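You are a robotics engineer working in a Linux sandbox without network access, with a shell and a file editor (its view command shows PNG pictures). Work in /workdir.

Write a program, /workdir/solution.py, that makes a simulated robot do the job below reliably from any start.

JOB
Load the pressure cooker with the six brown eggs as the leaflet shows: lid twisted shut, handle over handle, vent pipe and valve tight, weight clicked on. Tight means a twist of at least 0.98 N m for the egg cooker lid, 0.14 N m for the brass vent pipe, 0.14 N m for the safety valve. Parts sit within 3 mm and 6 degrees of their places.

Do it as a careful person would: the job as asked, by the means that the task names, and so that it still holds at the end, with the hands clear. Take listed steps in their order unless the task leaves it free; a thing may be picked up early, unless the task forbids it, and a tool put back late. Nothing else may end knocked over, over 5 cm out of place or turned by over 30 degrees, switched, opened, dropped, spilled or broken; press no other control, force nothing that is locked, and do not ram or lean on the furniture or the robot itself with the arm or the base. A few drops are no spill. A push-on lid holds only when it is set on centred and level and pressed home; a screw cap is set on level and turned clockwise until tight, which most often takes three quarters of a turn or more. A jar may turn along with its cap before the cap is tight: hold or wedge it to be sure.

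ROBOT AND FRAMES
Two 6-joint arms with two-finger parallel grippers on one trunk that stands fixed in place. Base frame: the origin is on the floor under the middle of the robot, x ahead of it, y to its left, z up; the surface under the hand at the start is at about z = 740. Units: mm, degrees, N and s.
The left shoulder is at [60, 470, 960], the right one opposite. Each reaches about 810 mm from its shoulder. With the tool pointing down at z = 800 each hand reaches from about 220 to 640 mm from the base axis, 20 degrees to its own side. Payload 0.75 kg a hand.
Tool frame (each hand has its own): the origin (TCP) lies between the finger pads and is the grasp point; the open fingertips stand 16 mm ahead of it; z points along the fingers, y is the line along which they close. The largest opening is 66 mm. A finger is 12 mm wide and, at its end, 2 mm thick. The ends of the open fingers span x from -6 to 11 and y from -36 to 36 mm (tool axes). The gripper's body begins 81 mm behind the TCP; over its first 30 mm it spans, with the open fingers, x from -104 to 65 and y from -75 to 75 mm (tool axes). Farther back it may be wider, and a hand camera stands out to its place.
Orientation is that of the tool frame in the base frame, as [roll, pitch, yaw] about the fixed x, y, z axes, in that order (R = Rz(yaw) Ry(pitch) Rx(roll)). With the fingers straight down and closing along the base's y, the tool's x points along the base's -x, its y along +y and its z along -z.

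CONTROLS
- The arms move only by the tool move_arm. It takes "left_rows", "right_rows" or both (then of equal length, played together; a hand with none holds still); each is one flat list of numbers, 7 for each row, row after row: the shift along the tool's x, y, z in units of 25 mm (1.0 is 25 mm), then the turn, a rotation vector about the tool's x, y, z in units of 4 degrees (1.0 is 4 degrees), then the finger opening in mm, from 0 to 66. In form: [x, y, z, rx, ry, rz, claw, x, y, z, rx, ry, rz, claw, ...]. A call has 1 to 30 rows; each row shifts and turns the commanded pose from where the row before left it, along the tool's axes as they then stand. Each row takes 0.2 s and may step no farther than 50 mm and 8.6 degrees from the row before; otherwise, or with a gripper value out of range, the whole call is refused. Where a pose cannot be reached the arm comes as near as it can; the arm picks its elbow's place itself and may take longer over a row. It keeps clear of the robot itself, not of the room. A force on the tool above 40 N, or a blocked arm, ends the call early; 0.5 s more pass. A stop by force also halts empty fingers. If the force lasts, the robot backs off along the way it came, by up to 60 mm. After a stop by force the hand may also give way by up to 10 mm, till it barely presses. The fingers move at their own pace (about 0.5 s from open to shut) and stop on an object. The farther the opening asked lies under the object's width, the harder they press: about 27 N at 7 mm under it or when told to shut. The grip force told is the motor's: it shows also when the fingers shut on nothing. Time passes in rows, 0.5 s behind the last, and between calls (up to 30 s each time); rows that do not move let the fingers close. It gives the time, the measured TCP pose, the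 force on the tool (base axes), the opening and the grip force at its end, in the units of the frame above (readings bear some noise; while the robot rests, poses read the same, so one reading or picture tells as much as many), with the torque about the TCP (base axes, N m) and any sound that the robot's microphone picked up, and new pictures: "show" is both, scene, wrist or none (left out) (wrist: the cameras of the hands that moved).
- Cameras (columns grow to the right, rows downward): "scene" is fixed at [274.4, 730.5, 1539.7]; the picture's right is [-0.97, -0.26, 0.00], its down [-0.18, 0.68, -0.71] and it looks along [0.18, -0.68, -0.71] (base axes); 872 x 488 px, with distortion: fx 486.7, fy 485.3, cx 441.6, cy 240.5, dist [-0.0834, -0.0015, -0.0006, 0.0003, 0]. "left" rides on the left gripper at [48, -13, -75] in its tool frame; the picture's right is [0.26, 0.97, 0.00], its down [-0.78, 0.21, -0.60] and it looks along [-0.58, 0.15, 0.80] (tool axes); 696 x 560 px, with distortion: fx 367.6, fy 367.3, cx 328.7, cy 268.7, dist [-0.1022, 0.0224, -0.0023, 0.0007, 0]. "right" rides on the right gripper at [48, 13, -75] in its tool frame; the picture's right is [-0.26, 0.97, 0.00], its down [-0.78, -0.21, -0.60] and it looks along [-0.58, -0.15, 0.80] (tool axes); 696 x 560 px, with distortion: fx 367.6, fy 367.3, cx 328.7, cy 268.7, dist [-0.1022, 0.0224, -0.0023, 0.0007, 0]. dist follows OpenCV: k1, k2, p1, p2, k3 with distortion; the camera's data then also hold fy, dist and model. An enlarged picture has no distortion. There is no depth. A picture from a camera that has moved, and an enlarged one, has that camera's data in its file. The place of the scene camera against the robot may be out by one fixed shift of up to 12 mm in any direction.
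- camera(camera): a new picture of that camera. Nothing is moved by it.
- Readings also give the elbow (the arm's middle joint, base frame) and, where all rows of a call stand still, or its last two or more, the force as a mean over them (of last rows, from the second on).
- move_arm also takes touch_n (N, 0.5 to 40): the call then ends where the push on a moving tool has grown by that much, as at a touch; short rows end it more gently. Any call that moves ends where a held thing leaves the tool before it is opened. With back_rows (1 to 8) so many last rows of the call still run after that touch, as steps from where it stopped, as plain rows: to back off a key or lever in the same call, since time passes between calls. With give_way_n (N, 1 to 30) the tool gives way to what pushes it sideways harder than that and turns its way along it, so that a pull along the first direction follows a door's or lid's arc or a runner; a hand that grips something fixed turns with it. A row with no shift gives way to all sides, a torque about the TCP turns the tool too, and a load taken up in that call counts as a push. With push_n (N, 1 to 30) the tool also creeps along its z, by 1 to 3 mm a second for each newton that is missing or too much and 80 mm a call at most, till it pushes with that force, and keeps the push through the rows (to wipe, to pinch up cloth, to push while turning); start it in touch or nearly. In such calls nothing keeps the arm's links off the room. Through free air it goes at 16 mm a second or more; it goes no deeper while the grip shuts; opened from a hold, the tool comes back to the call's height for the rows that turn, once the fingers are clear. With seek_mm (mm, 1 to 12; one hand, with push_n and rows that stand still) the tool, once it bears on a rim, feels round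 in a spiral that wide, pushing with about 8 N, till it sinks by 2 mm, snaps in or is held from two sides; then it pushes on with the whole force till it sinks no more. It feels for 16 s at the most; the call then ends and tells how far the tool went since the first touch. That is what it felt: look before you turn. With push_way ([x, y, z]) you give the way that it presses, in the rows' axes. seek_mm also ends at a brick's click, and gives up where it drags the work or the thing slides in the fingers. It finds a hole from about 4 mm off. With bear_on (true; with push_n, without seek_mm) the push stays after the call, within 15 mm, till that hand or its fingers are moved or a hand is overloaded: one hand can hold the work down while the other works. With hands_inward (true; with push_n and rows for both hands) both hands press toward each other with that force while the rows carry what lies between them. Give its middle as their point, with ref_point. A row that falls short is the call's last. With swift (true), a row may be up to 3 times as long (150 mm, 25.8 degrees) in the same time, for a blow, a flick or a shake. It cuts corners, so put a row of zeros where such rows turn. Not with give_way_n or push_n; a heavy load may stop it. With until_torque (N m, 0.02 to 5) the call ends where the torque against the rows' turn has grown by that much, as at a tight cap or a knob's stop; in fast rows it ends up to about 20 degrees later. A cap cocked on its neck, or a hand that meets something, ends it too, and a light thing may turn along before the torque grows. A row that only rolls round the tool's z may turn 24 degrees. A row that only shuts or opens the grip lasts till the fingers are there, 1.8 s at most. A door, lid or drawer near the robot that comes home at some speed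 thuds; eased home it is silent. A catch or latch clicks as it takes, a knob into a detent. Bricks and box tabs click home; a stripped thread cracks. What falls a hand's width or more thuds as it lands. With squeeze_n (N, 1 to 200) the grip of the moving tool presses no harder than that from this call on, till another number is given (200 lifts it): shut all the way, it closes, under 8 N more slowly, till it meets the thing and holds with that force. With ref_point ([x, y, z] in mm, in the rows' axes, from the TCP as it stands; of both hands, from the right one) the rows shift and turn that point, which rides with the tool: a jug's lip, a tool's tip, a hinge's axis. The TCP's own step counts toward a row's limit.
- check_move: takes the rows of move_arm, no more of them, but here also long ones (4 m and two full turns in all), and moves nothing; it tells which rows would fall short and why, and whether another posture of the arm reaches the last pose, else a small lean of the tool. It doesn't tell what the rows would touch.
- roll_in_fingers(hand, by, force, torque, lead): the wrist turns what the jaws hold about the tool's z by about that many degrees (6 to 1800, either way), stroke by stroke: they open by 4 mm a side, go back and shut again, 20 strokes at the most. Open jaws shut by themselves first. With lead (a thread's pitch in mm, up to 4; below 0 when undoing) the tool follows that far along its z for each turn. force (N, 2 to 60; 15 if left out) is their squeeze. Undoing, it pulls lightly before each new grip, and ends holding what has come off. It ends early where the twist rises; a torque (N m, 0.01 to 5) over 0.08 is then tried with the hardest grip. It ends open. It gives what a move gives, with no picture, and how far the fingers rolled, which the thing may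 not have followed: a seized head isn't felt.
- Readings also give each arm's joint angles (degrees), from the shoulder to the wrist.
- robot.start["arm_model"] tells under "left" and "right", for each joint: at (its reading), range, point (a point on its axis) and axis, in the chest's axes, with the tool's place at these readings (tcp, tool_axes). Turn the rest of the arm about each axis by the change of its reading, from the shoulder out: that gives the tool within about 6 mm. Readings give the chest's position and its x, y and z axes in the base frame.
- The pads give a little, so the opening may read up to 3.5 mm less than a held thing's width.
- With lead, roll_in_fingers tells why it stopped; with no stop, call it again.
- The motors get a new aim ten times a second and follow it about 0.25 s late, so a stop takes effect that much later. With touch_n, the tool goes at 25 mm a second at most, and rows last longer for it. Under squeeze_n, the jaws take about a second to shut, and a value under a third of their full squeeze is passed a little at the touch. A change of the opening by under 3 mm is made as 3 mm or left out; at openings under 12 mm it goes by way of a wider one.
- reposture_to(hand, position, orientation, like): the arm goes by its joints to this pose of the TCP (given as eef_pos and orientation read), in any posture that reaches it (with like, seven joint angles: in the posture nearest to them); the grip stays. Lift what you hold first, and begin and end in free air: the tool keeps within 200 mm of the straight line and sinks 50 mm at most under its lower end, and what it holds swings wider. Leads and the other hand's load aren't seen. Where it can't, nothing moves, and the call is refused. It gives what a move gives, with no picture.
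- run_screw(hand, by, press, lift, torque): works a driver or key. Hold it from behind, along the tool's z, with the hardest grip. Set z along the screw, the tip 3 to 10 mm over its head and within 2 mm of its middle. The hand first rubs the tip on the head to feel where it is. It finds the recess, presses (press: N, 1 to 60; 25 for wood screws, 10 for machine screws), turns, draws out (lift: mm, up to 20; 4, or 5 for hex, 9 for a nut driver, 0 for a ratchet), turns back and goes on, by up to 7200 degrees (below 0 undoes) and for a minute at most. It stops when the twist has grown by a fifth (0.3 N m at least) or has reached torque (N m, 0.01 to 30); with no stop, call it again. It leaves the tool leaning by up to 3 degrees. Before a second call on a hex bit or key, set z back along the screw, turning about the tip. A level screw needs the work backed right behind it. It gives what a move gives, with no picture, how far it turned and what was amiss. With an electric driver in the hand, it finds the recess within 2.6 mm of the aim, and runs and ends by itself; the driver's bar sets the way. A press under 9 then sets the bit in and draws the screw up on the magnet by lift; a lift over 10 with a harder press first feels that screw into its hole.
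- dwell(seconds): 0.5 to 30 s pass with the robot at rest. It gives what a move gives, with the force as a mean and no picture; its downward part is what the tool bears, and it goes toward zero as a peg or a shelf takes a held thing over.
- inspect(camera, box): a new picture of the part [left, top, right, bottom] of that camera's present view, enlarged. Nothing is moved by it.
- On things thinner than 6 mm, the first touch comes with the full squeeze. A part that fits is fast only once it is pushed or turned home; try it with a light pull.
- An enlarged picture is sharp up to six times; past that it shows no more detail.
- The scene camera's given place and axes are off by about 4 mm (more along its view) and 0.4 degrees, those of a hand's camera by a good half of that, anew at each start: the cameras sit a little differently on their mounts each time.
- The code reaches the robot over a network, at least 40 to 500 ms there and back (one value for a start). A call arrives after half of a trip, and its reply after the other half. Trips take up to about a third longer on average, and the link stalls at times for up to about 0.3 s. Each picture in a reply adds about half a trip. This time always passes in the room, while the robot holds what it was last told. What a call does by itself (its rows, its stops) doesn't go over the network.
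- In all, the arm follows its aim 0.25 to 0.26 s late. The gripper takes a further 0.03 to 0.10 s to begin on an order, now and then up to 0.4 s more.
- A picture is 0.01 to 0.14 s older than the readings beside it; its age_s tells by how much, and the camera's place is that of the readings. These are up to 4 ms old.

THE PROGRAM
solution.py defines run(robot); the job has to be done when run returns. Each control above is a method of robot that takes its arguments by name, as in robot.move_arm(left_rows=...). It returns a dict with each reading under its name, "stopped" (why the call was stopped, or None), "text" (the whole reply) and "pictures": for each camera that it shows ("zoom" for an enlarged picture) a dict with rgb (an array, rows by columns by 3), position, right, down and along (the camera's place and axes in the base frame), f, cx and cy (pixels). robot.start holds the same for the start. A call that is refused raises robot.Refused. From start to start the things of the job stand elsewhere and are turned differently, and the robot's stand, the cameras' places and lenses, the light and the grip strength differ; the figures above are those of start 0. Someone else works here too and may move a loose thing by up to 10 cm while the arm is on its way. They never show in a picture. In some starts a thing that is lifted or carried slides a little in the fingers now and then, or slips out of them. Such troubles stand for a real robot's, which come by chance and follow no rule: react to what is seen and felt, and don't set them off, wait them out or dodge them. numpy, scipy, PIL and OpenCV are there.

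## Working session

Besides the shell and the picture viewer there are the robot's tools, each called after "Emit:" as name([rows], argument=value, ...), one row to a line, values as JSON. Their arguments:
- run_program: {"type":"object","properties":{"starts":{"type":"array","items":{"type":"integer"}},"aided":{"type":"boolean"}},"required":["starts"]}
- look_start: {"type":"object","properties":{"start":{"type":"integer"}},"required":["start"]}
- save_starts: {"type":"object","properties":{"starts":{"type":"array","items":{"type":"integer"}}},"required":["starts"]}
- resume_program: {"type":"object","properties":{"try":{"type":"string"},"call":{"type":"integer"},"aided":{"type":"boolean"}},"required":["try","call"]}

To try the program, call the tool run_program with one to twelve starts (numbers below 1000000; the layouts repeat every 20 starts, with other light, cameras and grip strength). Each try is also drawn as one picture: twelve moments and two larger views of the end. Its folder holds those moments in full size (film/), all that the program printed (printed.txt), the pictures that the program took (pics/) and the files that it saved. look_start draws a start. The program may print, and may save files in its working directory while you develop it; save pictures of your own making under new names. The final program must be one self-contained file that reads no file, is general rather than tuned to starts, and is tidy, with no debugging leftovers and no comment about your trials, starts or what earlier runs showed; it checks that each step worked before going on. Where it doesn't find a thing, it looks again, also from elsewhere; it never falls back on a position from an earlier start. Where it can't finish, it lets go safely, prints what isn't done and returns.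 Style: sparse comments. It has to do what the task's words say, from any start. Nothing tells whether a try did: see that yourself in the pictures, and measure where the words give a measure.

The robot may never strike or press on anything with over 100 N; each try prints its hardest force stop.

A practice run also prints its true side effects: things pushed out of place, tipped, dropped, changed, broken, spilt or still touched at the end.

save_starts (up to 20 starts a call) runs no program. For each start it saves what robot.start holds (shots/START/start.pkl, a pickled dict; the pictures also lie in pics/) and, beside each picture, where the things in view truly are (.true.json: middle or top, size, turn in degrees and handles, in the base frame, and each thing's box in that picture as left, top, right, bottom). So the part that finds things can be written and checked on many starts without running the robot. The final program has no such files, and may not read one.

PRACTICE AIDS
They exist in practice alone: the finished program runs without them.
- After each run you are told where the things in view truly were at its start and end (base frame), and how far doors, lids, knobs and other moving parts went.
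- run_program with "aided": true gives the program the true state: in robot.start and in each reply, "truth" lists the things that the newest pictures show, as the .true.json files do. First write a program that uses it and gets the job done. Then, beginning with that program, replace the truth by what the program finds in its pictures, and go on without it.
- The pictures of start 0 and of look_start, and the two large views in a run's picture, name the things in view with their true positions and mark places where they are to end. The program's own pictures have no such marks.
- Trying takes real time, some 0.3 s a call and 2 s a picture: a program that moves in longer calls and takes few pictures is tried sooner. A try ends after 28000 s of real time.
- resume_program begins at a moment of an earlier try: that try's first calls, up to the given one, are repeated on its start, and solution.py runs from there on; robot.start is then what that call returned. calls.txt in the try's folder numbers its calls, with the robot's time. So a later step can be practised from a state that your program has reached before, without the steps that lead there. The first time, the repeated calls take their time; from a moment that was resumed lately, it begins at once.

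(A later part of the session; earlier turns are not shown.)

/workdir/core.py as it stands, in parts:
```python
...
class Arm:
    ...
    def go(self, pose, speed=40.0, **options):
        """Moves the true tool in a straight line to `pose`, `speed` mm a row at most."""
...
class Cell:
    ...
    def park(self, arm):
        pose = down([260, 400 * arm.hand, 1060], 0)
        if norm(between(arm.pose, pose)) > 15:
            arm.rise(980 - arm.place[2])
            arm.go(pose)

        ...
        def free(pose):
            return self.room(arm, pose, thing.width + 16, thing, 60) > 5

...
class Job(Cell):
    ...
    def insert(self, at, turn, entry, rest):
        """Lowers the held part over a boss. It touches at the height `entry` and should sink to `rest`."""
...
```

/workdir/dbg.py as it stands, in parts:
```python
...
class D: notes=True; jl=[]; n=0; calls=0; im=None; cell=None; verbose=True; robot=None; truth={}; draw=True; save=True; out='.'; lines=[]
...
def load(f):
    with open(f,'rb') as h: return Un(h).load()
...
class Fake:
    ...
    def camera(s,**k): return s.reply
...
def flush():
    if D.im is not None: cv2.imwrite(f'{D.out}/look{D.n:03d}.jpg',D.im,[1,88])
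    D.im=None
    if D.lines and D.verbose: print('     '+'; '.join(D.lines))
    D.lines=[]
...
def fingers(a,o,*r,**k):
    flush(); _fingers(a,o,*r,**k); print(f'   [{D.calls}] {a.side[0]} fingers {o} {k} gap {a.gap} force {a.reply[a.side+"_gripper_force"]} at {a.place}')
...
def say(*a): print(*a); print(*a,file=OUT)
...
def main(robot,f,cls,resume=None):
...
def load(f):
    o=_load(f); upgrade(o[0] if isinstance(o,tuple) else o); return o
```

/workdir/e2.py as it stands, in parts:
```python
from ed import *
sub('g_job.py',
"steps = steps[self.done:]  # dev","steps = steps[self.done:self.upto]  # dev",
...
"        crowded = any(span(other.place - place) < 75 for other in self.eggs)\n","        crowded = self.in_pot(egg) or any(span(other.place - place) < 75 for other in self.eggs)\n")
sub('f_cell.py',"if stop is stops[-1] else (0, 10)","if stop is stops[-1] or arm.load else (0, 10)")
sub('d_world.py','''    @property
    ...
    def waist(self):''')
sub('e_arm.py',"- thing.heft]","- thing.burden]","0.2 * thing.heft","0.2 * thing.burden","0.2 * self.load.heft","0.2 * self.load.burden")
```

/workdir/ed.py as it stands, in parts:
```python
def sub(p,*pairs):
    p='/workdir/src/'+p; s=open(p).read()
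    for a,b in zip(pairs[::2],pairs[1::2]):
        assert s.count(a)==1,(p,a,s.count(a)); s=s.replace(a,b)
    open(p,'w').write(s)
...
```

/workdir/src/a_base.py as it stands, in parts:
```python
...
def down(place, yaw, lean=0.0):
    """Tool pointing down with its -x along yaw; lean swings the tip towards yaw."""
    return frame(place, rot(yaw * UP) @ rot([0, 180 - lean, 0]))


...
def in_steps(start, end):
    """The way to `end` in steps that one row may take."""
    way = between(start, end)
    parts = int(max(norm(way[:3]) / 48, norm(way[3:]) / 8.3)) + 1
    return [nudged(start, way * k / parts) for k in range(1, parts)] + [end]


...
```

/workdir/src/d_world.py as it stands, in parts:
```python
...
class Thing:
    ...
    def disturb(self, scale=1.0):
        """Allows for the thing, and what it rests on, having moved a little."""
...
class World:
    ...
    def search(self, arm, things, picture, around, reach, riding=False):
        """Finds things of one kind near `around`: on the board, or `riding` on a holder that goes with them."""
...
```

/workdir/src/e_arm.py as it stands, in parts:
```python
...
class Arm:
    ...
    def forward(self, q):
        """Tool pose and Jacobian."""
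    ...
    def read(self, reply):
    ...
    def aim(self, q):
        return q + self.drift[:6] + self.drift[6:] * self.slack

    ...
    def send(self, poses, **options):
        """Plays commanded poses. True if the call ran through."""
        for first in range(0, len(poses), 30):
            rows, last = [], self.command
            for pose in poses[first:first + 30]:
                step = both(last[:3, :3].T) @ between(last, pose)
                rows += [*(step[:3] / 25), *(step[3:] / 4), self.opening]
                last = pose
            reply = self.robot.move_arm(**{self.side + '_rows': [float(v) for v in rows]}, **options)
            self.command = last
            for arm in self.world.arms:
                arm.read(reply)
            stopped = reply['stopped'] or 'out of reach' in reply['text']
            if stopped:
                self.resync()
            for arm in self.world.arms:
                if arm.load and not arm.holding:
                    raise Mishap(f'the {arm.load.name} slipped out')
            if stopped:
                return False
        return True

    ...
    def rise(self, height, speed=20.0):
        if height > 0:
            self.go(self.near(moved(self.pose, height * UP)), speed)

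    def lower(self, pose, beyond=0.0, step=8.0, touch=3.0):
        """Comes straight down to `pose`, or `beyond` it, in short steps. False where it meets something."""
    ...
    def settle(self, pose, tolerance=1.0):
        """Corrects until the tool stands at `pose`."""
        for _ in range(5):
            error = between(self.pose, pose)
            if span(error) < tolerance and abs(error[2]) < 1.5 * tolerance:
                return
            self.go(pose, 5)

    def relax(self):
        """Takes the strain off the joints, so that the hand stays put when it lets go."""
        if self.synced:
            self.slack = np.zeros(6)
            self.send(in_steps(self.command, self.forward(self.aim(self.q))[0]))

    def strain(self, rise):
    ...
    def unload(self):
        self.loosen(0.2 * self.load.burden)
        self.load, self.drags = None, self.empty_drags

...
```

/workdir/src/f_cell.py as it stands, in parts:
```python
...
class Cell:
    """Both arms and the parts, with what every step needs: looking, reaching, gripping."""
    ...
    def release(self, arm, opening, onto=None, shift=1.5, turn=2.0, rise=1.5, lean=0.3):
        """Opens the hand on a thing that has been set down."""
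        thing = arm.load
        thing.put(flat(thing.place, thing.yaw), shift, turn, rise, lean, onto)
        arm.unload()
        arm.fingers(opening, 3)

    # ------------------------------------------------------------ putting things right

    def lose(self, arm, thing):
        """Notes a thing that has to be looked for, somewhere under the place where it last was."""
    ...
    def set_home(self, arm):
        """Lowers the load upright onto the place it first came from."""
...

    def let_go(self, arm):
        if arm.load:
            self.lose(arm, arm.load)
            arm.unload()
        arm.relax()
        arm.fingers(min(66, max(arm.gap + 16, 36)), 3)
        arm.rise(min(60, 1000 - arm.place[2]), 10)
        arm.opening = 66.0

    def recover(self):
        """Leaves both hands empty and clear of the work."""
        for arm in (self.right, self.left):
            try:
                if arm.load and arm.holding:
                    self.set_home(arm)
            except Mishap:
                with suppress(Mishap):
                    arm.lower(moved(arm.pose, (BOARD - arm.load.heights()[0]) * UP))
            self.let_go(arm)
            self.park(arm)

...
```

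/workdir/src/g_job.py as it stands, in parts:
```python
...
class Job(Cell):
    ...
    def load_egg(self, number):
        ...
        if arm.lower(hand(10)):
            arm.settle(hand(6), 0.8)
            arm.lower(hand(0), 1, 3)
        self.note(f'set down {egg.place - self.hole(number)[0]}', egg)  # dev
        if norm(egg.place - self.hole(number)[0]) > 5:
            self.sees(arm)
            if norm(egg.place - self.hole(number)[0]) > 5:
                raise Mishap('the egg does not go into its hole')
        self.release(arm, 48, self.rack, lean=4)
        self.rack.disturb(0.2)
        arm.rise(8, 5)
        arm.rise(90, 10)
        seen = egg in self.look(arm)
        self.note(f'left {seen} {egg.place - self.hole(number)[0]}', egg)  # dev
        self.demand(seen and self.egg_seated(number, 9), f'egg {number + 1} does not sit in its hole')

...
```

```bash
cd /workdir; for s in 62 64 70 60; do echo == $s; sed -n '/checkpoint 04/,/checkpoint 05/p' runs/056_start$s/log.txt | sed -n '/NOTE over/,$p' | grep -vE "^  look|^     " | cut -c1-200 | sed 's/ M \[.*\] gap/ gap/'; done
```

```text
== 62
   NOTE over room 1.6 [-0.2 -0.2  9.6]: egg est [405.2 -76.7 846.1] yaw 7.5 tilt 1.2 [ 1.  -0.7] | true [404. -78. 848.] yaw 0 tilt 0 z [820.0, 876.0] 
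   [204] r n2 at [404.9 -77.8 846.7] lag [ 0.4  1.2  1.4  0.1 -0.2  0.2] F [-3.1 -3.5  0.4] gap 41.8 supp -1.8
   [205] r n2 at [405.2 -77.1 841.3] lag [ 0.1  0.5 -0.8  0.1 -0.3  0.2] F [-0.3 -0.4  2.3] gap 41.8 supp 0.0
   [206] r n3 at [406.4 -75.8 834.4] lag [-1.1 -0.8 -1.4 -0.3  0.2 -0.3] F [1.4 1.  2.5] gap 41.8 supp 0.2
   [207] r n3 at [405.6 -76.9 825.4] lag [-0.3  0.3  0.1 -0.  -0.1 -0.3] F [-0.9 -0.2  2. ] gap 41.8 supp -0.3
   [208] r n2 at [405.4 -75.  818.1] lag [-0.1 -1.6 -0.1 -0.1  0.  -0.2] F [1.4 1.1 2.5] gap 41.8 supp 0.2
   [209] r n2 at [405.3 -75.5 810.4] lag [-0.1 -1.1 -0.   0.2 -0.1  0.1] F [1.1 0.9 2.2] gap 41.8 supp -0.1
   [210] r n2 at [405.2 -75.6 806.3] lag [ 0.1 -1.   0.1 -0.   0.1  0.2] F [1.3 1.2 2.3] gap 41.8
   [211] r n1 at [405.2 -75.6 806. ] lag [ 0.1 -1.   0.4 -0.1  0.2 -0.3] F [ 0.4  1.3 -0.8] gap 41.8
   [212] r n1 at [404.2 -77.1 806. ] lag [ 1.1  0.5  0.4  0.3 -0.2 -0.3] F [-0.7  0.2  0. ] gap 41.8
   [213] r n1 at [405.3 -76.6 805.7] lag [-0.   0.   0.7 -0.  -0.  -0. ] F [ 1.9  2.5 -1.7] gap 41.8
   [214] r n1 at [406.  -76.4 804.4] lag [-0.7 -0.2 -0.8 -0.2  0.2  0. ] F [0.5 0.6 2.1] gap 41.8 supp -0.2
   [215] r n1 at [405.1 -77.5 800.2] lag [ 0.2  0.9  1.3  0.1 -0.1  0.1] F [-2.9 -2.3  0.9] gap 41.8 supp -1.4
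   [216] r n1 at [405.2 -77.1 799.5] lag [ 0.1  0.5 -0.1  0.1 -0.2  0.1] F [-7.3 -6.5  0.8] gap 41.8 supp -1.5
   NOTE set down [-0.1 -0.6 -0.9]: egg est [404.1 -76.3 790. ] yaw 7.8 tilt 1.4 [ 1.2 -0.7] | true [403. -77. 792.] yaw 0 tilt 0 z [764.0, 820.0] 
   [218] r fingers 48 {} gap 47.5 force 0.1 at [406.8 -75.3 799.4]
   [219] r n2 at [407.5 -74.9 808.1] lag [-0.6 -0.5 -0.7 -0.2  0.3  0.1] F [ 2.7  3.4 -4.9] gap 47.9
   [220] r n12 at [406.1 -75.2 897.4] lag [ 1.4  0.3  0.7  0.2 -0.3 -0.3] F [ 0.8  0.5 -3.8] gap 47.9
   NOTE left True [ 0.8  0.2 -1.7]: egg est [404.8 -75.5 789.1] yaw 7.8 tilt 3.0 [0.2 3. ] | true [404. -76. 791.] yaw 0 tilt 9 z [759.0, 824.0] 
== checkpoint 05 call 222
== 64
   NOTE over room 3.1 [ 1.  -0.1 10.7]: egg est [405.1 -75.  845.8] yaw 7.7 tilt 1.5 [ 1. -1.] | true [405. -70. 846.] yaw 0 tilt 0 z [818.0, 875.0] 
   [204] r n2 at [406.8 -77.5 849.1] lag [-0.   1.3 -0.4 -0.   0.2  0.2] F [1.  0.6 2.5] gap 41.9 supp 0.1
   [205] r n3 at [406.8 -76.6 841.3] lag [-0.   0.3 -0.   0.1 -0.  -0.1] F [-2.2 -1.5  1.2] gap 41.9 supp -1.1
   [206] r n2 at [405.3 -77.3 831.1] lag [ 1.5  1.1  2.7  0.4 -0.6  0. ] F [-3.6 -3.4  1. ] gap 41.9 supp -1.2
   [207] r n2 at [406.9 -76.3 826. ] lag [-0.1  0.1  0.3  0.1 -0.2 -0.1] F [ 0.  -0.7  0.4] gap 41.9 supp -1.9
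   [208] r n2 at [408.5 -75.4 821. ] lag [-1.6 -0.9 -2.2 -0.1  0.1  0.1] F [1.4 1.1 1.7] gap 41.9 supp -0.5
   [209] r n3 at [406.9 -75.9 811.8] lag [-0.1 -0.3 -0.5 -0.4  0.2 -0.1] F [0.5 1.6 2.4] gap 41.9 supp 0.0
   [210] r n2 at [407.5 -75.5 807.7] lag [-0.7 -0.7 -0.4 -0.2  0.2 -0.1] F [-8.1 -7.9  0. ] gap 41.9
   [211] r n1 at [407.  -76.7 806.9] lag [-0.2  0.5  0.4  0.2 -0.2  0.2] F [-5.  -5.2  0.2] gap 41.9
   [212] r n1 at [406.8 -76.3 804.6] lag [-0.   0.1  0.1 -0.1 -0.   0.2] F [0.8 0.5 0.9] gap 41.9 supp -1.4
   [213] r n1 at [406.9 -77.1 802. ] lag [-0.1  0.9  0.5  0.2  0.1 -0.1] F [-2.8 -2.4  1.3] gap 41.9 supp -1.0
   [214] r n1 at [406.6 -76.6 800.7] lag [ 0.2  0.4 -0.4  0.1 -0.1 -0.1] F [-5.7 -7.6  2. ] gap 41.9 supp -0.3
   NOTE set down [-0.2 -0.4 -0.6]: egg est [404.6 -74.8 790.3] yaw 7.9 tilt 1.5 [ 1.3 -0.8] | true [405. -70. 791.] yaw 0 tilt 0 z [763.0, 819.0] 
   [216] r fingers 48 {} gap 47.9 force 0.1 at [408.3 -74.8 800.8]
   [217] r n3 at [408.4 -74.  809.1] lag [-0.1 -0.8 -0.4 -0.1  0.1 -0.1] F [ 0.2 -0.7 -4.2] gap 47.9
   [218] r n12 at [408.6 -73.7 899.2] lag [-0.3 -0.2 -0.1 -0.1  0.1 -0.2] F [ 1.  -0.5 -4.7] gap 47.9
   NOTE left True [ 0.7  0.2 -1.4]: egg est [405.4 -74.2 789.5] yaw 8.1 tilt 3.3 [-0.1  3.3] | true [405. -69. 791.] yaw 0 tilt 8 z [759.0, 823.0] 
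== checkpoint 05 call 220
== 70
   NOTE over room 3.1 [ 0.9 -0.1 10.9]: egg est [404.4 -76.4 845.4] yaw 8.5 tilt 0.5 [ 0.3 -0.4] | true [401. -78. 846.] yaw 0 tilt 1 z [818.0, 874.0] 
   [208] r n2 at [403.9 -78.  846.1] lag [ 1.1  1.2  2.6  0.2 -0.5 -0. ] F [-4.3 -2.8  0.3] gap 41.7 supp -1.8
   [209] r n2 at [404.6 -77.6 840. ] lag [ 0.5  0.9  1.2  0.4 -0.4 -0.2] F [-3.  -3.5  0.6] gap 41.7 supp -1.5
   [210] r n2 at [406.8 -75.3 835. ] lag [-1.7 -1.4 -1.2 -0.2  0.4  0.1] F [1.7 0.9 2.7] gap 41.7 supp 0.5
   [211] r n3 at [405.8 -76.3 826.3] lag [-0.7 -0.4  0.1  0.1  0.3  0. ] F [-0.7  0.2  0.8] gap 41.7 supp -1.4
   [212] r n2 at [405.9 -76.1 820.5] lag [-0.9 -0.6 -1.6  0.2  0.2 -0.2] F [1.6 0.4 1.7] gap 41.7 supp -0.4
   [213] r n3 at [404.4 -75.3 812.7] lag [ 0.6 -1.4 -1.3 -0.4 -0.1 -0.4] F [0.6 0.8 1.7] gap 41.7 supp -0.3
   [214] r n2 at [404.4 -76.8 806.9] lag [ 0.6  0.1  0.5  0.  -0.1  0.1] F [1.8 2.  1.6] gap 41.7
   [215] r n1 at [405.  -77.  805.1] lag [-0.   0.3 -0.3 -0.1  0.2  0.1] F [0.7 1.5 1.4] gap 41.7 supp -0.6
   [216] r n1 at [404.9 -77.2 803.3] lag [ 0.1  0.5 -0.7  0.1  0.   0.1] F [-8.2 -8.1  1.5] gap 41.7 supp -0.5
   [217] r n1 at [406.1 -76.6 802.2] lag [-1.1 -0.1 -1.7  0.   0.1  0.1] F [-8.8 -8.2  2.1] gap 41.7 supp 0.1
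   NOTE set down [1.1 0.1 0.7]: egg est [404.2 -74.9 791.5] yaw 8.5 tilt 0.7 [ 0.5 -0.4] | true [401. -76. 793.] yaw 0 tilt 1 z [765.0, 821.0] 
   [219] r fingers 48 {} gap 48.0 force 0.3 at [407.4 -74.6 802.1]
   [220] r n3 at [408.5 -73.6 808.1] lag [-1.1 -1.   2.  -0.1 -0.   0. ] F [ 1.7  0.4 -4.3] gap 48.0
   [221] r n12 at [408.5 -73.4 895.8] lag [ 0.1 -0.2  2.4  0.  -0.1  0.2] F [ 0.3  0.2 -4.2] gap 48.0
   NOTE left True [ 1.1  0.7 -0.9]: egg est [404.7 -73.7 789.8] yaw 8.1 tilt 4.2 [-0.6  4.1] | true [402. -75. 791.] yaw 0 tilt 10 z [758.0, 824.0] 
== checkpoint 05 call 223
== 60
   NOTE over room 2.4 [ 0.3 -0.1  9.7]: egg est [406.6 -75.6 845.5] yaw 8.7 tilt 0.6 [ 0.5 -0.3] | true [406. -72. 845.] yaw 0 tilt 1 z [817.0, 873.0] 
   [202] r n2 at [407.2 -76.6 846.5] lag [-0.   1.5  1.2  0.  -0.2 -0.2] F [-1.6 -1.4  1.2] gap 41.8 supp -1.0
   [203] r n2 at [408.6 -75.3 841.6] lag [-1.4  0.2 -1.4 -0.1  0.1 -0. ] F [ 0.1 -0.3  2.2] gap 41.8 supp 0.0
   [204] r n3 at [408.2 -75.7 832.6] lag [-1.   0.6  0.2  0.   0.   0.1] F [ 0.  -0.3  1.2] gap 41.8 supp -1.0
   [205] r n2 at [408.4 -74.5 826.1] lag [-1.2 -0.6 -0.7 -0.1  0.1  0.2] F [0.4 1.7 2.4] gap 41.8 supp 0.2
   [206] r n3 at [406.9 -75.8 817.3] lag [0.3 0.7 0.6 0.1 0.1 0.3] F [1.5 0.8 1.3] gap 41.8 supp -0.9
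   [207] r n2 at [406.9 -75.7 810. ] lag [ 0.3  0.6  0.5  0.2  0.  -0.2] F [-4.7 -4.3  1.3] gap 41.8 supp -0.9
   [208] r n1 at [405.6 -75.8 804.4] lag [ 1.6  0.8  2.2  0.3 -0.5 -0.2] F [-6.1 -7.6  0.9] gap 41.8
   [209] r n1 at [405.6 -75.4 803.5] lag [ 1.6  0.4  3.1  0.1 -0.2 -0. ] F [ 8.6  8.2 -3.7] gap 41.8
   [210] r n1 at [408.2 -74.9 807.5] lag [-1.  -0.2 -1.   0.1  0.1  0.1] F [ 1.2  1.3 -4.4] gap 41.8
   [211] r n1 at [407.  -74.6 806.2] lag [ 0.2 -0.5  0.3 -0.2 -0.   0.1] F [ 8.7  9.  -4.5] gap 41.8
   [212] r n1 at [406.7 -75.3 804.6] lag [ 0.5  0.2 -0.6 -0.1 -0.  -0.4] F [-1.6 -2.2  1.8] gap 41.8 supp -0.4
   [213] r n1 at [407.1 -75.3 801.3] lag [ 0.1  0.2  0.5  0.2 -0.  -0.2] F [-4.7 -3.6  1.7] gap 41.8 supp -0.5
   [214] r n1 at [407.8 -74.9 799.6] lag [-0.6 -0.2 -0.1 -0.3  0.   0.2] F [3.1 3.1 6.6] gap 41.8 supp 4.4
   NOTE set down [ 0.6  0.2 -0.9]: egg est [406.5 -73.6 790.1] yaw 8.7 tilt 0.8 [ 0.6 -0.6] | true [406. -70. 791.] yaw 0 tilt 0 z [763.0, 819.0] 
   [216] r fingers 48 {} gap 47.8 force 0.0 at [407.8 -74.9 799.7]
   [217] r n3 at [408.7 -73.8 808.7] lag [-0.9 -1.1 -1.   0.1 -0.1  0.1] F [ 0.1 -0.4 -3.8] gap 47.8
   [218] r n12 at [409.9 -74.8 898.7] lag [-1.2  0.9  0.1 -0.   0.5 -0. ] F [-0.5  0.3 -3.4] gap 47.8
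   NOTE left True [ 0.2 -0.3 -1.8]: egg est [406.3 -74.  789.2] yaw 8.5 tilt 2.0 [-1.9  0.8] | true [406. -70. 791.] yaw 0 tilt 0 z [763.0, 819.0] 
== checkpoint 05 call 220
```

```bash
cd /workdir; cat > t39.py <<'E'
import glob,re,numpy as np
V=lambda s:np.array(s.split(),float)
rows=[];free=[]
for f in sorted(glob.glob('runs/056*/log.txt')+glob.glob('runs/049*/log.txt')+glob.glob('runs/046*/log.txt')):
    L=open(f).read().split('\n'); prev=None; k=0
    for i,l in enumerate(L):
        m=re.match(r'\s+\[\d+\] ([lr]) n\d+ at \[(.*?)\] lag \[(.*?)\] F \[(.*?)\].*?(supp (\S+))?$',l)
        if m: prev=(m[1],V(m[2]),V(m[3]),V(m[4]),float(m[6] or 0)); continue
        m=re.match(r'\s+\[\d+\] ([lr]) fingers (\d+) .* at \[(.*?)\]',l)
        if m and prev and prev[0]==m[1]:
            p=V(m[3]); sh=np.array([60,470 if m[1]=='l' else -470]); u=(p[:2]-sh)/np.linalg.norm(p[:2]-sh); t=np.array([-u[1],u[0]])
            j=p-prev[1]
            if m[2]=='48':
                nxt=[re.match(r'\s+\[\d+\] r n\d+ at \[(.*?)\]',x) for x in L[i+1:i+3]]
                tl=re.search(r'true.*tilt (\d+)',' '.join(x for x in L[i:i+8] if 'NOTE left' in x))
                hole=int(round((np.degrees(np.arctan2(p[1]+115,p[0]-445))-255)%360/60))%6
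                if nxt[0] and tl: rows.append((hole,prev[3][:2]@u,prev[3][:2]@t,prev[4],j[:2]@u,j[:2]@t,(V(nxt[0][1])-p)[:2]@u,(V(nxt[0][1])-p)[:2]@t,int(tl[1])))
            elif m[2]=='0' and m[1]=='l' and p[2]>930: free.append((prev[3][:2]@u,j[:2]@u,j[2]))
            prev=None
np.set_printoptions(suppress=True,precision=1,linewidth=200)
R=np.array(rows); print('hole Fr Ft supp jump_r jump_t rise_r rise_t tilt')
print(R[(R[:,8]>=3)|(abs(R[:,4])>1)][np.argsort(R[(R[:,8]>=3)|(abs(R[:,4])>1)][:,0],kind='stable')]); print(len(R))
for h in range(6): print(h,R[R[:,0]==h].mean(0)[1:],R[R[:,0]==h].std(0)[1:])
print(np.array(free).T)
E
python3 t39.py
```

```text
hole Fr Ft supp jump_r jump_t rise_r rise_t tilt
[[  0.  -10.1  -1.2  -0.3   1.7   0.3   0.6   0.    1. ]
 [  0.   -7.2   0.4  -0.1   2.    0.1   0.7   0.4   1. ]
 [  0.   -1.9  -0.1   2.1   1.3  -0.    0.6   0.1   0. ]
 [  1.   -5.4  -0.8   0.5  -0.5   0.   -1.   -0.3   4. ]
 [  1.   -0.1  -0.3  -0.5   0.1  -0.5   1.   -0.4   3. ]
 [  1.    1.6   0.3   0.6  -0.8   0.7   0.3   0.3   3. ]
 [  1.   -4.8  -0.3   0.8  -1.1  -0.7  -0.1  -0.6   3. ]
 [  1.   -0.5   0.4  -0.3  -0.9  -0.1   1.3  -0.2   3. ]
 [  1.    1.1   0.6   1.6  -1.5   0.6  -1.6   0.1   4. ]
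 [  2.   -3.5  -1.4   0.1   1.2   0.9   0.7   0.5   1. ]
 [  2.  -12.4  -0.6   0.    1.1   0.5  -0.4  -0.6   2. ]
 [  2.  -10.6   0.3  -1.1   1.2   0.4   0.4  -1.2   1. ]
 [  2.  -13.   -0.4  -1.9   1.6  -1.4   1.4  -0.2   5. ]
 [  2.   -9.4  -0.4  -0.9   1.    0.4   2.    0.2   1. ]
 [  2.    1.9   0.1  -0.1  -3.   -0.3  -1.    0.3   0. ]
 [  2.    1.   -0.3  -0.1  -1.2  -0.4   0.7  -1.3   1. ]
 [  2.   -1.3   0.   -0.6  -2.9  -0.6   0.3  -0.7   1. ]
 [  3.   -2.    0.6   1.1   0.    0.4   0.8   0.2   4. ]
 [  3.   -4.7   0.3  -0.3   1.3  -0.1  -0.1  -0.5   4. ]
 [  3.   -8.9   0.3   1.7   0.2   0.2  -1.    0.5   4. ]
 [  3.    2.7  -0.4  -0.7   0.6  -0.6  -1.   -0.7   3. ]
 [  3.   -1.3  -0.2   1.1   0.2   1.1  -1.1  -0.    3. ]
 [  3.   -9.8   0.4   0.7   2.3  -0.8  -1.2  -0.6   0. ]
 [  3.  -12.7  -0.4  -0.7   2.   -1.7  -0.3  -0.3   1. ]
 [  4.   -9.7   1.2  -1.5   2.4  -0.    0.8  -0.3   9. ]
 [  4.   -4.4   0.6   1.1  -0.3   0.    0.3   0.3   4. ]
 [  4.   -9.5  -0.7  -0.3   2.5  -0.1   0.7   0.5   8. ]
 [  4.    1.5  -0.4   0.6  -1.3   0.    0.1   1.1   1. ]
 [  4.  -12.    1.2   0.1   2.4   0.3   1.5  -0.2  10. ]
 [  4.  -12.7   0.5  -0.5   1.1   0.2   0.2  -0.9   2. ]
 [  4.  -11.7   0.7   0.2   1.8   0.9   0.3  -0.2   1. ]
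 [  5.   -8.7   1.3  -0.2   1.1   0.    0.3  -0.2   1. ]
 [  5.  -10.8   0.5   0.2   1.8   0.   -0.2   0.6   1. ]
 [  5.   -1.3   0.8   2.4  -1.3  -0.1   1.1  -0.1   2. ]
 [  5.   -9.6   0.5   0.2   1.6  -0.1   0.   -1.2   0. ]
 [  5.    2.   -0.4   1.   -1.1   0.3  -0.5  -0.2   0. ]]
100
0 [-2.7  0.1  0.5  0.3 -0.   0.4 -0.2  0.3] [4.2 0.6 1.  0.7 0.3 0.6 0.4 0.5]
1 [-3.2 -0.2  0.3 -0.3 -0.1  0.1 -0.   1.7] [3.5 0.6 0.8 0.6 0.5 1.  0.4 1.4]
2 [-5.8 -0.2 -0.1  0.  -0.2  0.  -0.3  1.1] [4.8 0.5 0.8 1.3 0.7 0.9 0.5 1.1]
3 [-3.5 -0.1  0.9  0.5 -0.1 -0.1 -0.1  1.6] [6.4 0.5 1.1 0.8 0.7 0.8 0.3 1.4]
4 [-6.6  0.3  0.6  0.5  0.1  0.8  0.1  2.4] [5.7 0.8 1.6 1.1 0.4 0.8 0.5 3. ]
5 [-2.7  0.2  0.9  0.3  0.   0.2 -0.2  0.8] [4.8 0.7 1.2 0.8 0.4 0.5 0.5 0.7]
[[-13.9 -13.1 -15.7  -7.8 -14.5   1.9 -13.8 -15.3 -12.5 -13.7 -14.9]
 [  1.5   2.    0.8   0.3   0.2   0.2   1.2   0.1   0.1   1.8   1.3]
 [ -0.8   0.7   0.7   0.    0.2  -0.3   1.2   0.5   0.5   0.2   1.1]]
```

```bash
cd /workdir; cat > solution.py <<'E'
import sys; sys.path.insert(0,'/workdir')
from dbg import *
def job(c):
    a=c.right; c.park(c.left); c.park(a)
    def hand(h,k): return down([572,-425,800+h],(90,-90,30)[k%3],-9)
    R={'plain':[],'relax':[],'dwell':[]}
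    for k in range(30):
        kind=('plain','relax','dwell')[(k//3)%3] if k<27 else 'relax'
        a.opening=42.; a.go(hand(90,k)); a.go(hand(40,k),12); a.lower(hand(10,k)); a.settle(hand(6,k),.8); a.lower(hand(0,k),1,3)
        p=a.place; F=a.force[0]
        if kind=='relax': a.relax()
        if kind=='dwell': a.read(D.robot.dwell(seconds=1.0))
        p1=a.place; a.fingers(48,3); p2=a.place; a.rise(8,5); p3=a.place
        R[kind].append([F,p[0]-572,(p1-p)[0],(p2-p1)[0],(p3-p2)[0],(p1-p)[1],(p2-p1)[1],(p3-p2)[1],(p2-p)[2]])
    for k,v in R.items(): say(k); say(np.array(v).T)
def run(robot): main(robot,job,Job)
E
```

```text
(no output)
```

Emit:
run_program(starts=[62], aided=true)

```text
start 62: the program ran to its end; ended at 586 s after 427 calls; force stops 0; side effects: none; picture: runs/057_start62/film.png
truly, at the start (base frame, mm): egg rack middle [570.0, -275.0, 797.0], turned -90.0 degrees; brown egg middle [433.0, -270.0, 785.0], turned -90.0 degrees; brown egg middle [433.0, -335.0, 785.0], turned -90.0 degrees; brown egg middle [433.0, -400.0, 785.0], turned -90.0 degrees; brown egg middle [371.0, -270.0, 785.0], turned -90.0 degrees; brown egg middle [371.0, -335.0, 785.0], turned -90.0 degrees; brown egg middle [371.0, -400.0, 785.0], turned -90.0 degrees; egg cooker lid middle [502.0, 236.0, 779.0], turned -55.0 degrees; brass vent pipe middle [380.0, 370.0, 777.0], turned -90.0 degrees; safety valve middle [380.0, 305.0, 768.0], turned -90.0 degrees; whistle weight middle [380.0, 240.0, 770.0], turned -90.0 degrees; egg cooker pot middle [508.0, -51.0, 802.0], turned -50.0 degrees; cooker parts board middle [500.0, -20.0, 754.0], turned -90.0 degrees
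truly, at the end (base frame, mm): egg rack middle [570.0, -275.0, 797.0], turned -90.0 degrees; brown egg middle [433.0, -270.0, 785.0], turned -90.0 degrees; brown egg middle [433.0, -400.0, 785.0], turned -90.0 degrees; brown egg middle [371.0, -270.0, 785.0], turned -90.0 degrees; brown egg middle [371.0, -335.0, 785.0], turned -90.0 degrees; brown egg middle [371.0, -400.0, 785.0], turned -90.0 degrees; egg cooker lid middle [502.0, 236.0, 779.0], turned -55.0 degrees; brass vent pipe middle [380.0, 370.0, 777.0], turned -90.0 degrees; safety valve middle [380.0, 305.0, 768.0], turned -90.0 degrees; whistle weight middle [380.0, 240.0, 770.0], turned -90.0 degrees; egg cooker pot middle [508.0, -51.0, 802.0], turned -50.0 degrees; cooker parts board middle [500.0, -20.0, 754.0], turned -90.0 degrees; cooker leaflet middle [891.0, -118.0, 873.0], turned -88.0 degrees
plain
[[ -9.9  -1.7  -0.6   1.8   1.6  -5.8  -4.2   1.8 -11.5]
 [  0.6  -0.4   0.8   0.3   0.2  -1.   -0.9   0.5  -0.3]
 [  0.    0.    0.    0.    0.    0.    0.    0.    0. ]
 [  1.2   0.7  -1.1  -0.4  -0.1   0.1  -1.4  -0.7   1.4]
 [  1.3  -0.1   0.9  -0.6  -1.5   0.5   0.3  -1.7   0.1]
 [  0.    0.    0.    0.    0.    0.    0.    0.    0. ]
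 [  0.4  -0.8   0.1  -0.1  -0.8   0.6  -0.4  -0.3   0.9]
 [ -0.2  -0.2   0.3  -0.2  -0.4   0.    0.8   0.   -0.1]
 [  0.2  -0.3  -0.4  -0.8  -1.3  -0.1  -1.6  -1.2  -0.4]]
relax
[[  2.    1.2   2.2  -1.4  -1.1   0.9   2.3   2.4   1.3 -10.4  -1.  -10.5]
 [  0.1  -0.2   0.9   0.9  -1.   -0.6  -0.    0.1   0.9   1.4  -0.9  -1.6]
 [ -1.   -0.4   0.2   0.4   0.5   0.1  -0.5   0.4  -0.9   0.1  -0.2   0.5]
 [  0.6   0.7  -0.1  -0.6  -0.8  -0.4  -0.2  -0.1   1.2  -0.1   0.3  -1.3]
 [  0.1   1.9   1.1   0.9  -1.4   0.3   1.1   0.8  -0.2   0.1  -0.   -0.6]
 [ -1.2   0.3   0.1   0.1  -0.5  -0.2   0.9   0.3   0.    1.   -0.6  -0. ]
 [  1.3  -0.7   0.8   1.    0.1   0.1  -0.   -0.5  -0.1  -1.    0.4  -0.1]
 [ -0.1  -0.1   0.1  -0.2  -0.3   0.    1.   -0.2  -0.1  -0.1  -0.2   0. ]
 [ -0.1   0.8  -0.    0.2  -0.1   0.   -0.4  -0.1   0.    0.   -0.5  -0.5]]
dwell
[[ 1.1  2.1  1.8 -5.6 -7.  -0.6 -3.5  1.1 -3.8]
 [-0.2  1.  -0.4 -0.4 -1.6 -1.6 -0.5  0.7  0.7]
 [-0.1 -0.3 -0.2  0.   0.1  0.1 -0.4 -0.3 -0.3]
 [-0.1 -0.3 -0.4  1.6 -0.6 -0.6 -0.5 -0.4 -1.1]
 [-0.2 -0.3  1.2  3.4 -0.7  0.1 -0.1  0.5  0.7]
 [-0.2 -0.   0.1 -0.   0.1 -0.1 -0.1 -0.  -0.2]
 [-0.1  0.1 -0.3  0.4  0.1  0.1 -0.3 -0.   0. ]
 [-0.3  0.4  0.1  0.2 -0.3 -0.3 -0.1 -0.4 -0. ]
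 [-0.8 -0.7 -0.5 -0.5 -0.  -1.6 -1.4 -1.5 -1.2]]
calls 427 looks 0 cpu 4 wall 354
```

```bash
cd /workdir; cat > e3.py <<'E'
from ed import *
sub('e_arm.py',
'''    def relax(self):
        """Takes the strain off the joints, so that the hand stays put when it lets go."""
        if self.synced:
            self.slack = np.zeros(6)
            self.send(in_steps(self.command, self.forward(self.aim(self.q))[0]))
''','''    def relax(self, wait=0):
        """Takes the strain off the joints, so that the hand stays put when it lets go."""
        self.slack = np.zeros(6)
        rest = self.forward(self.aim(self.q))[0] if self.synced else self.command
        self.send(in_steps(self.command, rest) + [rest] * wait)
''')
sub('f_cell.py',
'''        arm.unload()
        arm.fingers(opening, 3)
''','''        arm.unload()
        arm.opening = float(opening)
        arm.relax(3)
        arm.fingers  # dev
        print(f'   [0] {arm.side[0]} fingers {opening} gap {arm.gap} at {arm.place}') if False else self.opened(arm, opening)  # dev
''',
'''    def let_go(self, arm):
        if arm.load:
            self.lose(arm, arm.load)
            arm.unload()
        arm.relax()
''','''    def give_up(self, arm):
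        if arm.load:
            self.lose(arm, arm.load)
            arm.unload()

    def let_go(self, arm):
        self.give_up(arm)
        arm.relax()
''',
'''        for arm in (self.right, self.left):
            try:
                if arm.load and arm.holding:
                    self.set_home(arm)
''','''        for arm in self.world.arms:
            if arm.load and not arm.holding:
                self.give_up(arm)
        for arm in (self.right, self.left):
            try:
                if arm.load:
                    self.set_home(arm)
''')
sub('f_cell.py','''        arm.fingers  # dev
        print(f'   [0] {arm.side[0]} fingers {opening} gap {arm.gap} at {arm.place}') if False else self.opened(arm, opening)  # dev
''','''        self.opened(arm, opening)  # dev
''')
sub('g_job.py',
'''        self.release(arm, 48, self.rack, lean=4)
        self.rack.disturb(0.2)
        arm.rise(8, 5)
        arm.rise(90, 10)
''','''        above = hand(14)
        self.release(arm, 48, self.rack, lean=4)
        self.rack.disturb(0.2)
        arm.go(above, 5)
        arm.rise(85, 10)
''')
E
python3 e3.py; cat >> dbg.py <<'E'
def opened(c,a,o): flush(); print(f'   [{D.calls}] {a.side[0]} fingers {o} {{}} gap {a.gap} force 0 at {a.place}')
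Cell.opened=opened
E
python3 build.py; grep -n "relax()" src/*.py; grep -n "look064\|look 64" runs/056_start69/log.txt; ./res.sh 056_start69 09
```

```text
src/e_arm.py:204:            self.relax()
src/f_cell.py:312:        arm.relax()
src/g_job.py:106:        arm.relax()
src/g_job.py:329:        arm.relax()
src/g_job.py:346:        arm.relax()
src/g_job.py:437:                arm.relax()
src/g_job.py:451:        arm.relax()
src/g_job.py:477:            arm.relax()
443:  look 64 [375] left at [491.4 234.6 848.4]
call 358
```

Emit:
resume_program(try="056_start69", call=358, aided=true)

```text
start 69: the program ran to its end; ended at 1211 s after 378 calls; force stops 0; side effects: none; picture: runs/058_start69/film.png
truly, at the start (base frame, mm): egg rack middle [570.0, -275.0, 797.0], turned -90.0 degrees; brown egg middle [433.0, -270.0, 785.0], turned -90.0 degrees; brown egg middle [433.0, -335.0, 785.0], turned -90.0 degrees; brown egg middle [433.0, -400.0, 785.0], turned -90.0 degrees; brown egg middle [371.0, -270.0, 785.0], turned -90.0 degrees; brown egg middle [371.0, -335.0, 785.0], turned -90.0 degrees; brown egg middle [371.0, -400.0, 785.0], turned -90.0 degrees; egg cooker lid middle [502.0, 236.0, 779.0], turned -55.0 degrees; brass vent pipe middle [380.0, 370.0, 777.0], turned -90.0 degrees; safety valve middle [380.0, 305.0, 768.0], turned -90.0 degrees; whistle weight middle [380.0, 240.0, 770.0], turned -90.0 degrees; egg cooker pot middle [508.0, -51.0, 802.0], turned -50.0 degrees; cooker parts board middle [500.0, -20.0, 754.0], turned -90.0 degrees
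truly, at the end (base frame, mm): egg cooker lid middle [433.0, 19.0, 869.0], turned -8.0 degrees; brass vent pipe middle [441.0, 77.0, 893.0], turned -8.0 degrees; safety valve middle [449.0, 134.0, 884.0], turned -4.0 degrees; whistle weight middle [441.0, 77.0, 910.0], turned -156.0 degrees
[385] Again: the lid slipped out
step 10 done at t=750/750 attempt 1
[592] twists [0.0, 0.0, 0.24, 0.26] 22.2
[670] twists [0.0, 0.0, 0.19, 0.23] 22.2
step 14 done at t=1200/1200 attempt 0
calls 736 looks 113 cpu 30 wall 927
```

```bash
cd /workdir; for f in $(grep -l "left the tool" runs/0*/log.txt runs/0*/printed.txt 2>/dev/null); do echo "== $f"; grep -B3 -A1 "left the tool" $f | grep -E "NOTE| at \[|left the" | sed 's/ lag.* gap/ gap/; s/|.*| stopped/|/' | cut -c1-150 | head -8; done; cat droptest.py
```

```text
== runs/029_start26/log.txt
   [575] l fingers 0 {'squeeze_n': 12} gap 22.9 force 9.6 at [439.5  73.7 903.6]
   [577] move_arm {'until_torque': 0.12} | in row 8 (left hand): the held thing left the tool; the commanded pose is now the measured one
   [577] roll 300 (8,) {'until_torque': 0.12} ok False turned 299.4 q5 -149.7 gap 0.0 grip 0.1 at [445.2  75.9 904.6] t 944.6
== runs/034_start29/log.txt
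  look 103 [565] left at [378.3 371.5 824.7]
   NOTE lifted: vent pipe est [377.7 370.8 804.7] yaw 4.3 tilt 0.4 [-0.4  0.2] | true [382. 369. 805.] yaw 0 tilt 0 z [797.0, 839.0] 
   [567] move_arm {} | stopped in row 10 (left hand): the held thing left the tool; the commanded pose is now the measured one | heard: thud / stopped
   [567] l n10 at [379.  377.  938.6] gap 0.0
== runs/035_start29/log.txt
  look 103 [565] left at [378.9 372.1 824.1]
   NOTE lifted: vent pipe est [377.8 371.5 804.2] yaw 359.3 tilt 0.2 [-0.  -0.2] | true [382. 370. 805.] yaw 0 tilt 0 z [797.0, 839.0] 
   [567] move_arm {} | stopped in row 10 (left hand): the held thing left the tool; the commanded pose is now the measured one | heard: thud / stopped
   [567] l n10 at [378.5 376.8 938.2] gap 0.0
== runs/036_start31/log.txt
   [514] l n1 at [420.8  68.8 900.6] gap 35.7
   [516] l fingers 0 {'squeeze_n': 200} gap 22.4 force 29.2 at [421.   68.4 900.6]
   [517] l fingers 0 {} gap 22.4 force 29.2 at [421.   68.4 900.6]
   [520] move_arm {'until_torque': 0.2} | in row 14 (left hand): the held thing left the tool; the commanded pose is now the measured one
   [520] roll 300 (3.5,) {'until_torque': 0.2} ok False turned 254.8 q5 -112.8 gap 0.0 grip 23.0 at [430.   75.7 901.8] t 639.9
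== runs/036_start34/log.txt
   [187] r n1 at [ 493.9 -104.9  898.5] gap 41.3
  look 37 [188] right at [ 493.9 -104.9  898.5]
   [189] move_arm {} | in row 4 (right hand): the held thing left the tool; the commanded pose is now the measured one
   [189] r n4 at [ 496.6 -104.8  867.7] gap 31.2
== runs/036_start35/log.txt
   [523] l n1 at [433.7  72.8 900.1] gap 35.5
   [525] l fingers 0 {'squeeze_n': 200} gap 22.6 force 29.9 at [433.5  71.8 900.2]
   [526] l fingers 0 {} gap 22.6 force 29.9 at [433.5  71.8 900.2]
   [529] move_arm {'until_torque': 0.2} | in row 22 (left hand): the held thing left the tool; the commanded pose is now the measured one
   [529] roll 300 (3.5,) {'until_torque': 0.2} ok False turned 283.8 q5 -137.2 gap 0.0 grip 23.4 at [439.4  75.5 900.5] t 695.3
== runs/056_start69/log.txt
   [382] l fingers 0 {'squeeze_n': 200} gap 27.8 force 25.4 at [491.3 235.1 803.9]
   [383] l fingers 0 {} gap 27.8 force 24.5 at [491.3 235.1 803.9]
   NOTE gripped: lid est [544.1 272.5 752. ] yaw 215.3 tilt 0.0 [-0. -0.] | true [549.9 269.6 752. ] yaw 215 tilt 0 z [752.0, 806.0] 
   [385] move_arm {} | in row 6 (left hand): the held thing left the tool; the commanded pose is now the measured one
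   [385] l n16 at [491.6 235.3 848.2] gap 0.0
== runs/058_start69/log.txt
   [382] l fingers 0 {'squeeze_n': 200} gap 27.8 force 25.1 at [491.1 234.9 803.4]
   [383] l fingers 0 {} gap 27.8 force 24.9 at [491.1 234.9 803.4]
   NOTE gripped: lid est [544.2 272.5 752. ] yaw 215.3 tilt 0.0 [-0. -0.] | true [549.9 269.6 752. ] yaw 215 tilt 0 z [752.0, 806.0] 
   [385] move_arm {} | in row 6 (left hand): the held thing left the tool; the commanded pose is now the measured one
   [385] l n16 at [491.4 233.6 847.9] gap 0.0
import sys; sys.path.insert(0,'/workdir')
from dbg import *
def job(c):
    c.survey(); check('survey'); a=c.left
    rng=np.random.default_rng(int(abs(D.robot.start['left_eef_pos'][0])*10))
    for part in (c.pipe,c.valve,c.weight):
        grips=c.collar_grips(part) if part.stand else [down([0,0,7],yaw)@frame([-1.5,0,-17.5]) for yaw in (0,30,-30)]
        c.pick(a,part,grips,40)
        a.go(moved(a.pose,[rng.uniform(10,25),rng.uniform(-10,10),5])@frame(axes=rot([0,0 if part.stand else 40,0])),20)
        a.relax(); a.fingers(40,3) if False else None
        try: a.fingers(40,3); a.send([a.command]*3); raise Mishap('dropped')
        except Mishap: a.held_gap=99
        truth(c,[part.name]); check('drop'+part.name[-4:])
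        for k in range(3):
            try: c.recover(); c.retrieve(); break
            except Mishap as m: say('again',m)
        truth(c,[part.name]); c.note('end',part); say(part.name,'done',D.calls)
def run(robot): main(robot,job,Job)
```

```bash
cd /workdir; cat > sliptest.py <<'E'
import sys; sys.path.insert(0,'/workdir')
from dbg import *
class Slip:
    def __init__(s,r,plan): s.r=r; s.start=r.start; s.Refused=r.Refused; s.plan=plan; s.count=0; s.last=None
    def __getattr__(s,n): return getattr(s.r,n)
    def move_arm(s,**k):
        side='left' if 'left_rows' in k else 'right'; c=D.cell; arm=getattr(c,side); key=arm.load and c.parts.index(arm.load)
        if key in s.plan:
            if s.last is not arm.load: s.count=0; s.last=arm.load
            rows=k[side+'_rows']; n=len(rows)//7
            if s.count+n>=s.plan[key]:
                m=max(1,s.plan.pop(key)-s.count); rows=rows[:7*m]; rows[-1]=min(66,arm.gap+8)
                s.r.move_arm(**{side+'_rows':rows+[0,0,0,0,0,0,rows[-1]]}); r=dict(s.r.move_arm(**{side+'_rows':[0,0,0,0,0,0,rows[-1]]*2})); D.calls+=2
                t=s.r.camera(camera='scene')['truth']
                r['stopped']='test drop'; arm.held_gap=99
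                say(f'[{D.calls}] DROP {arm.load.name} {key} at {r[side+"_eef_pos"]}',[(x['centre'],x['tilt']) for x in t if arm.load.name.split()[-1] in x['name'] and (x['tilt']>3 or 'brown' not in x['name'])]); return r
            s.count+=n
        return s.r.move_arm(**k)
def run(robot):
    rng=np.random.default_rng(int(abs(robot.start['left_eef_pos'][0])*10+abs(robot.start['right_eef_pos'][2])*10))
    plan={2:int(rng.integers(5,30))} if rng.random()<.4 else {}
    plan[3+int(rng.integers(0,3))]=int(rng.integers(4,32)); plan[6+int(rng.integers(0,3))]=int(rng.integers(4,32))
    Job.upto=9; main(Slip(robot,plan),Job.work,Job)
E
cp sliptest.py solution.py
```

```text
(no output)
```

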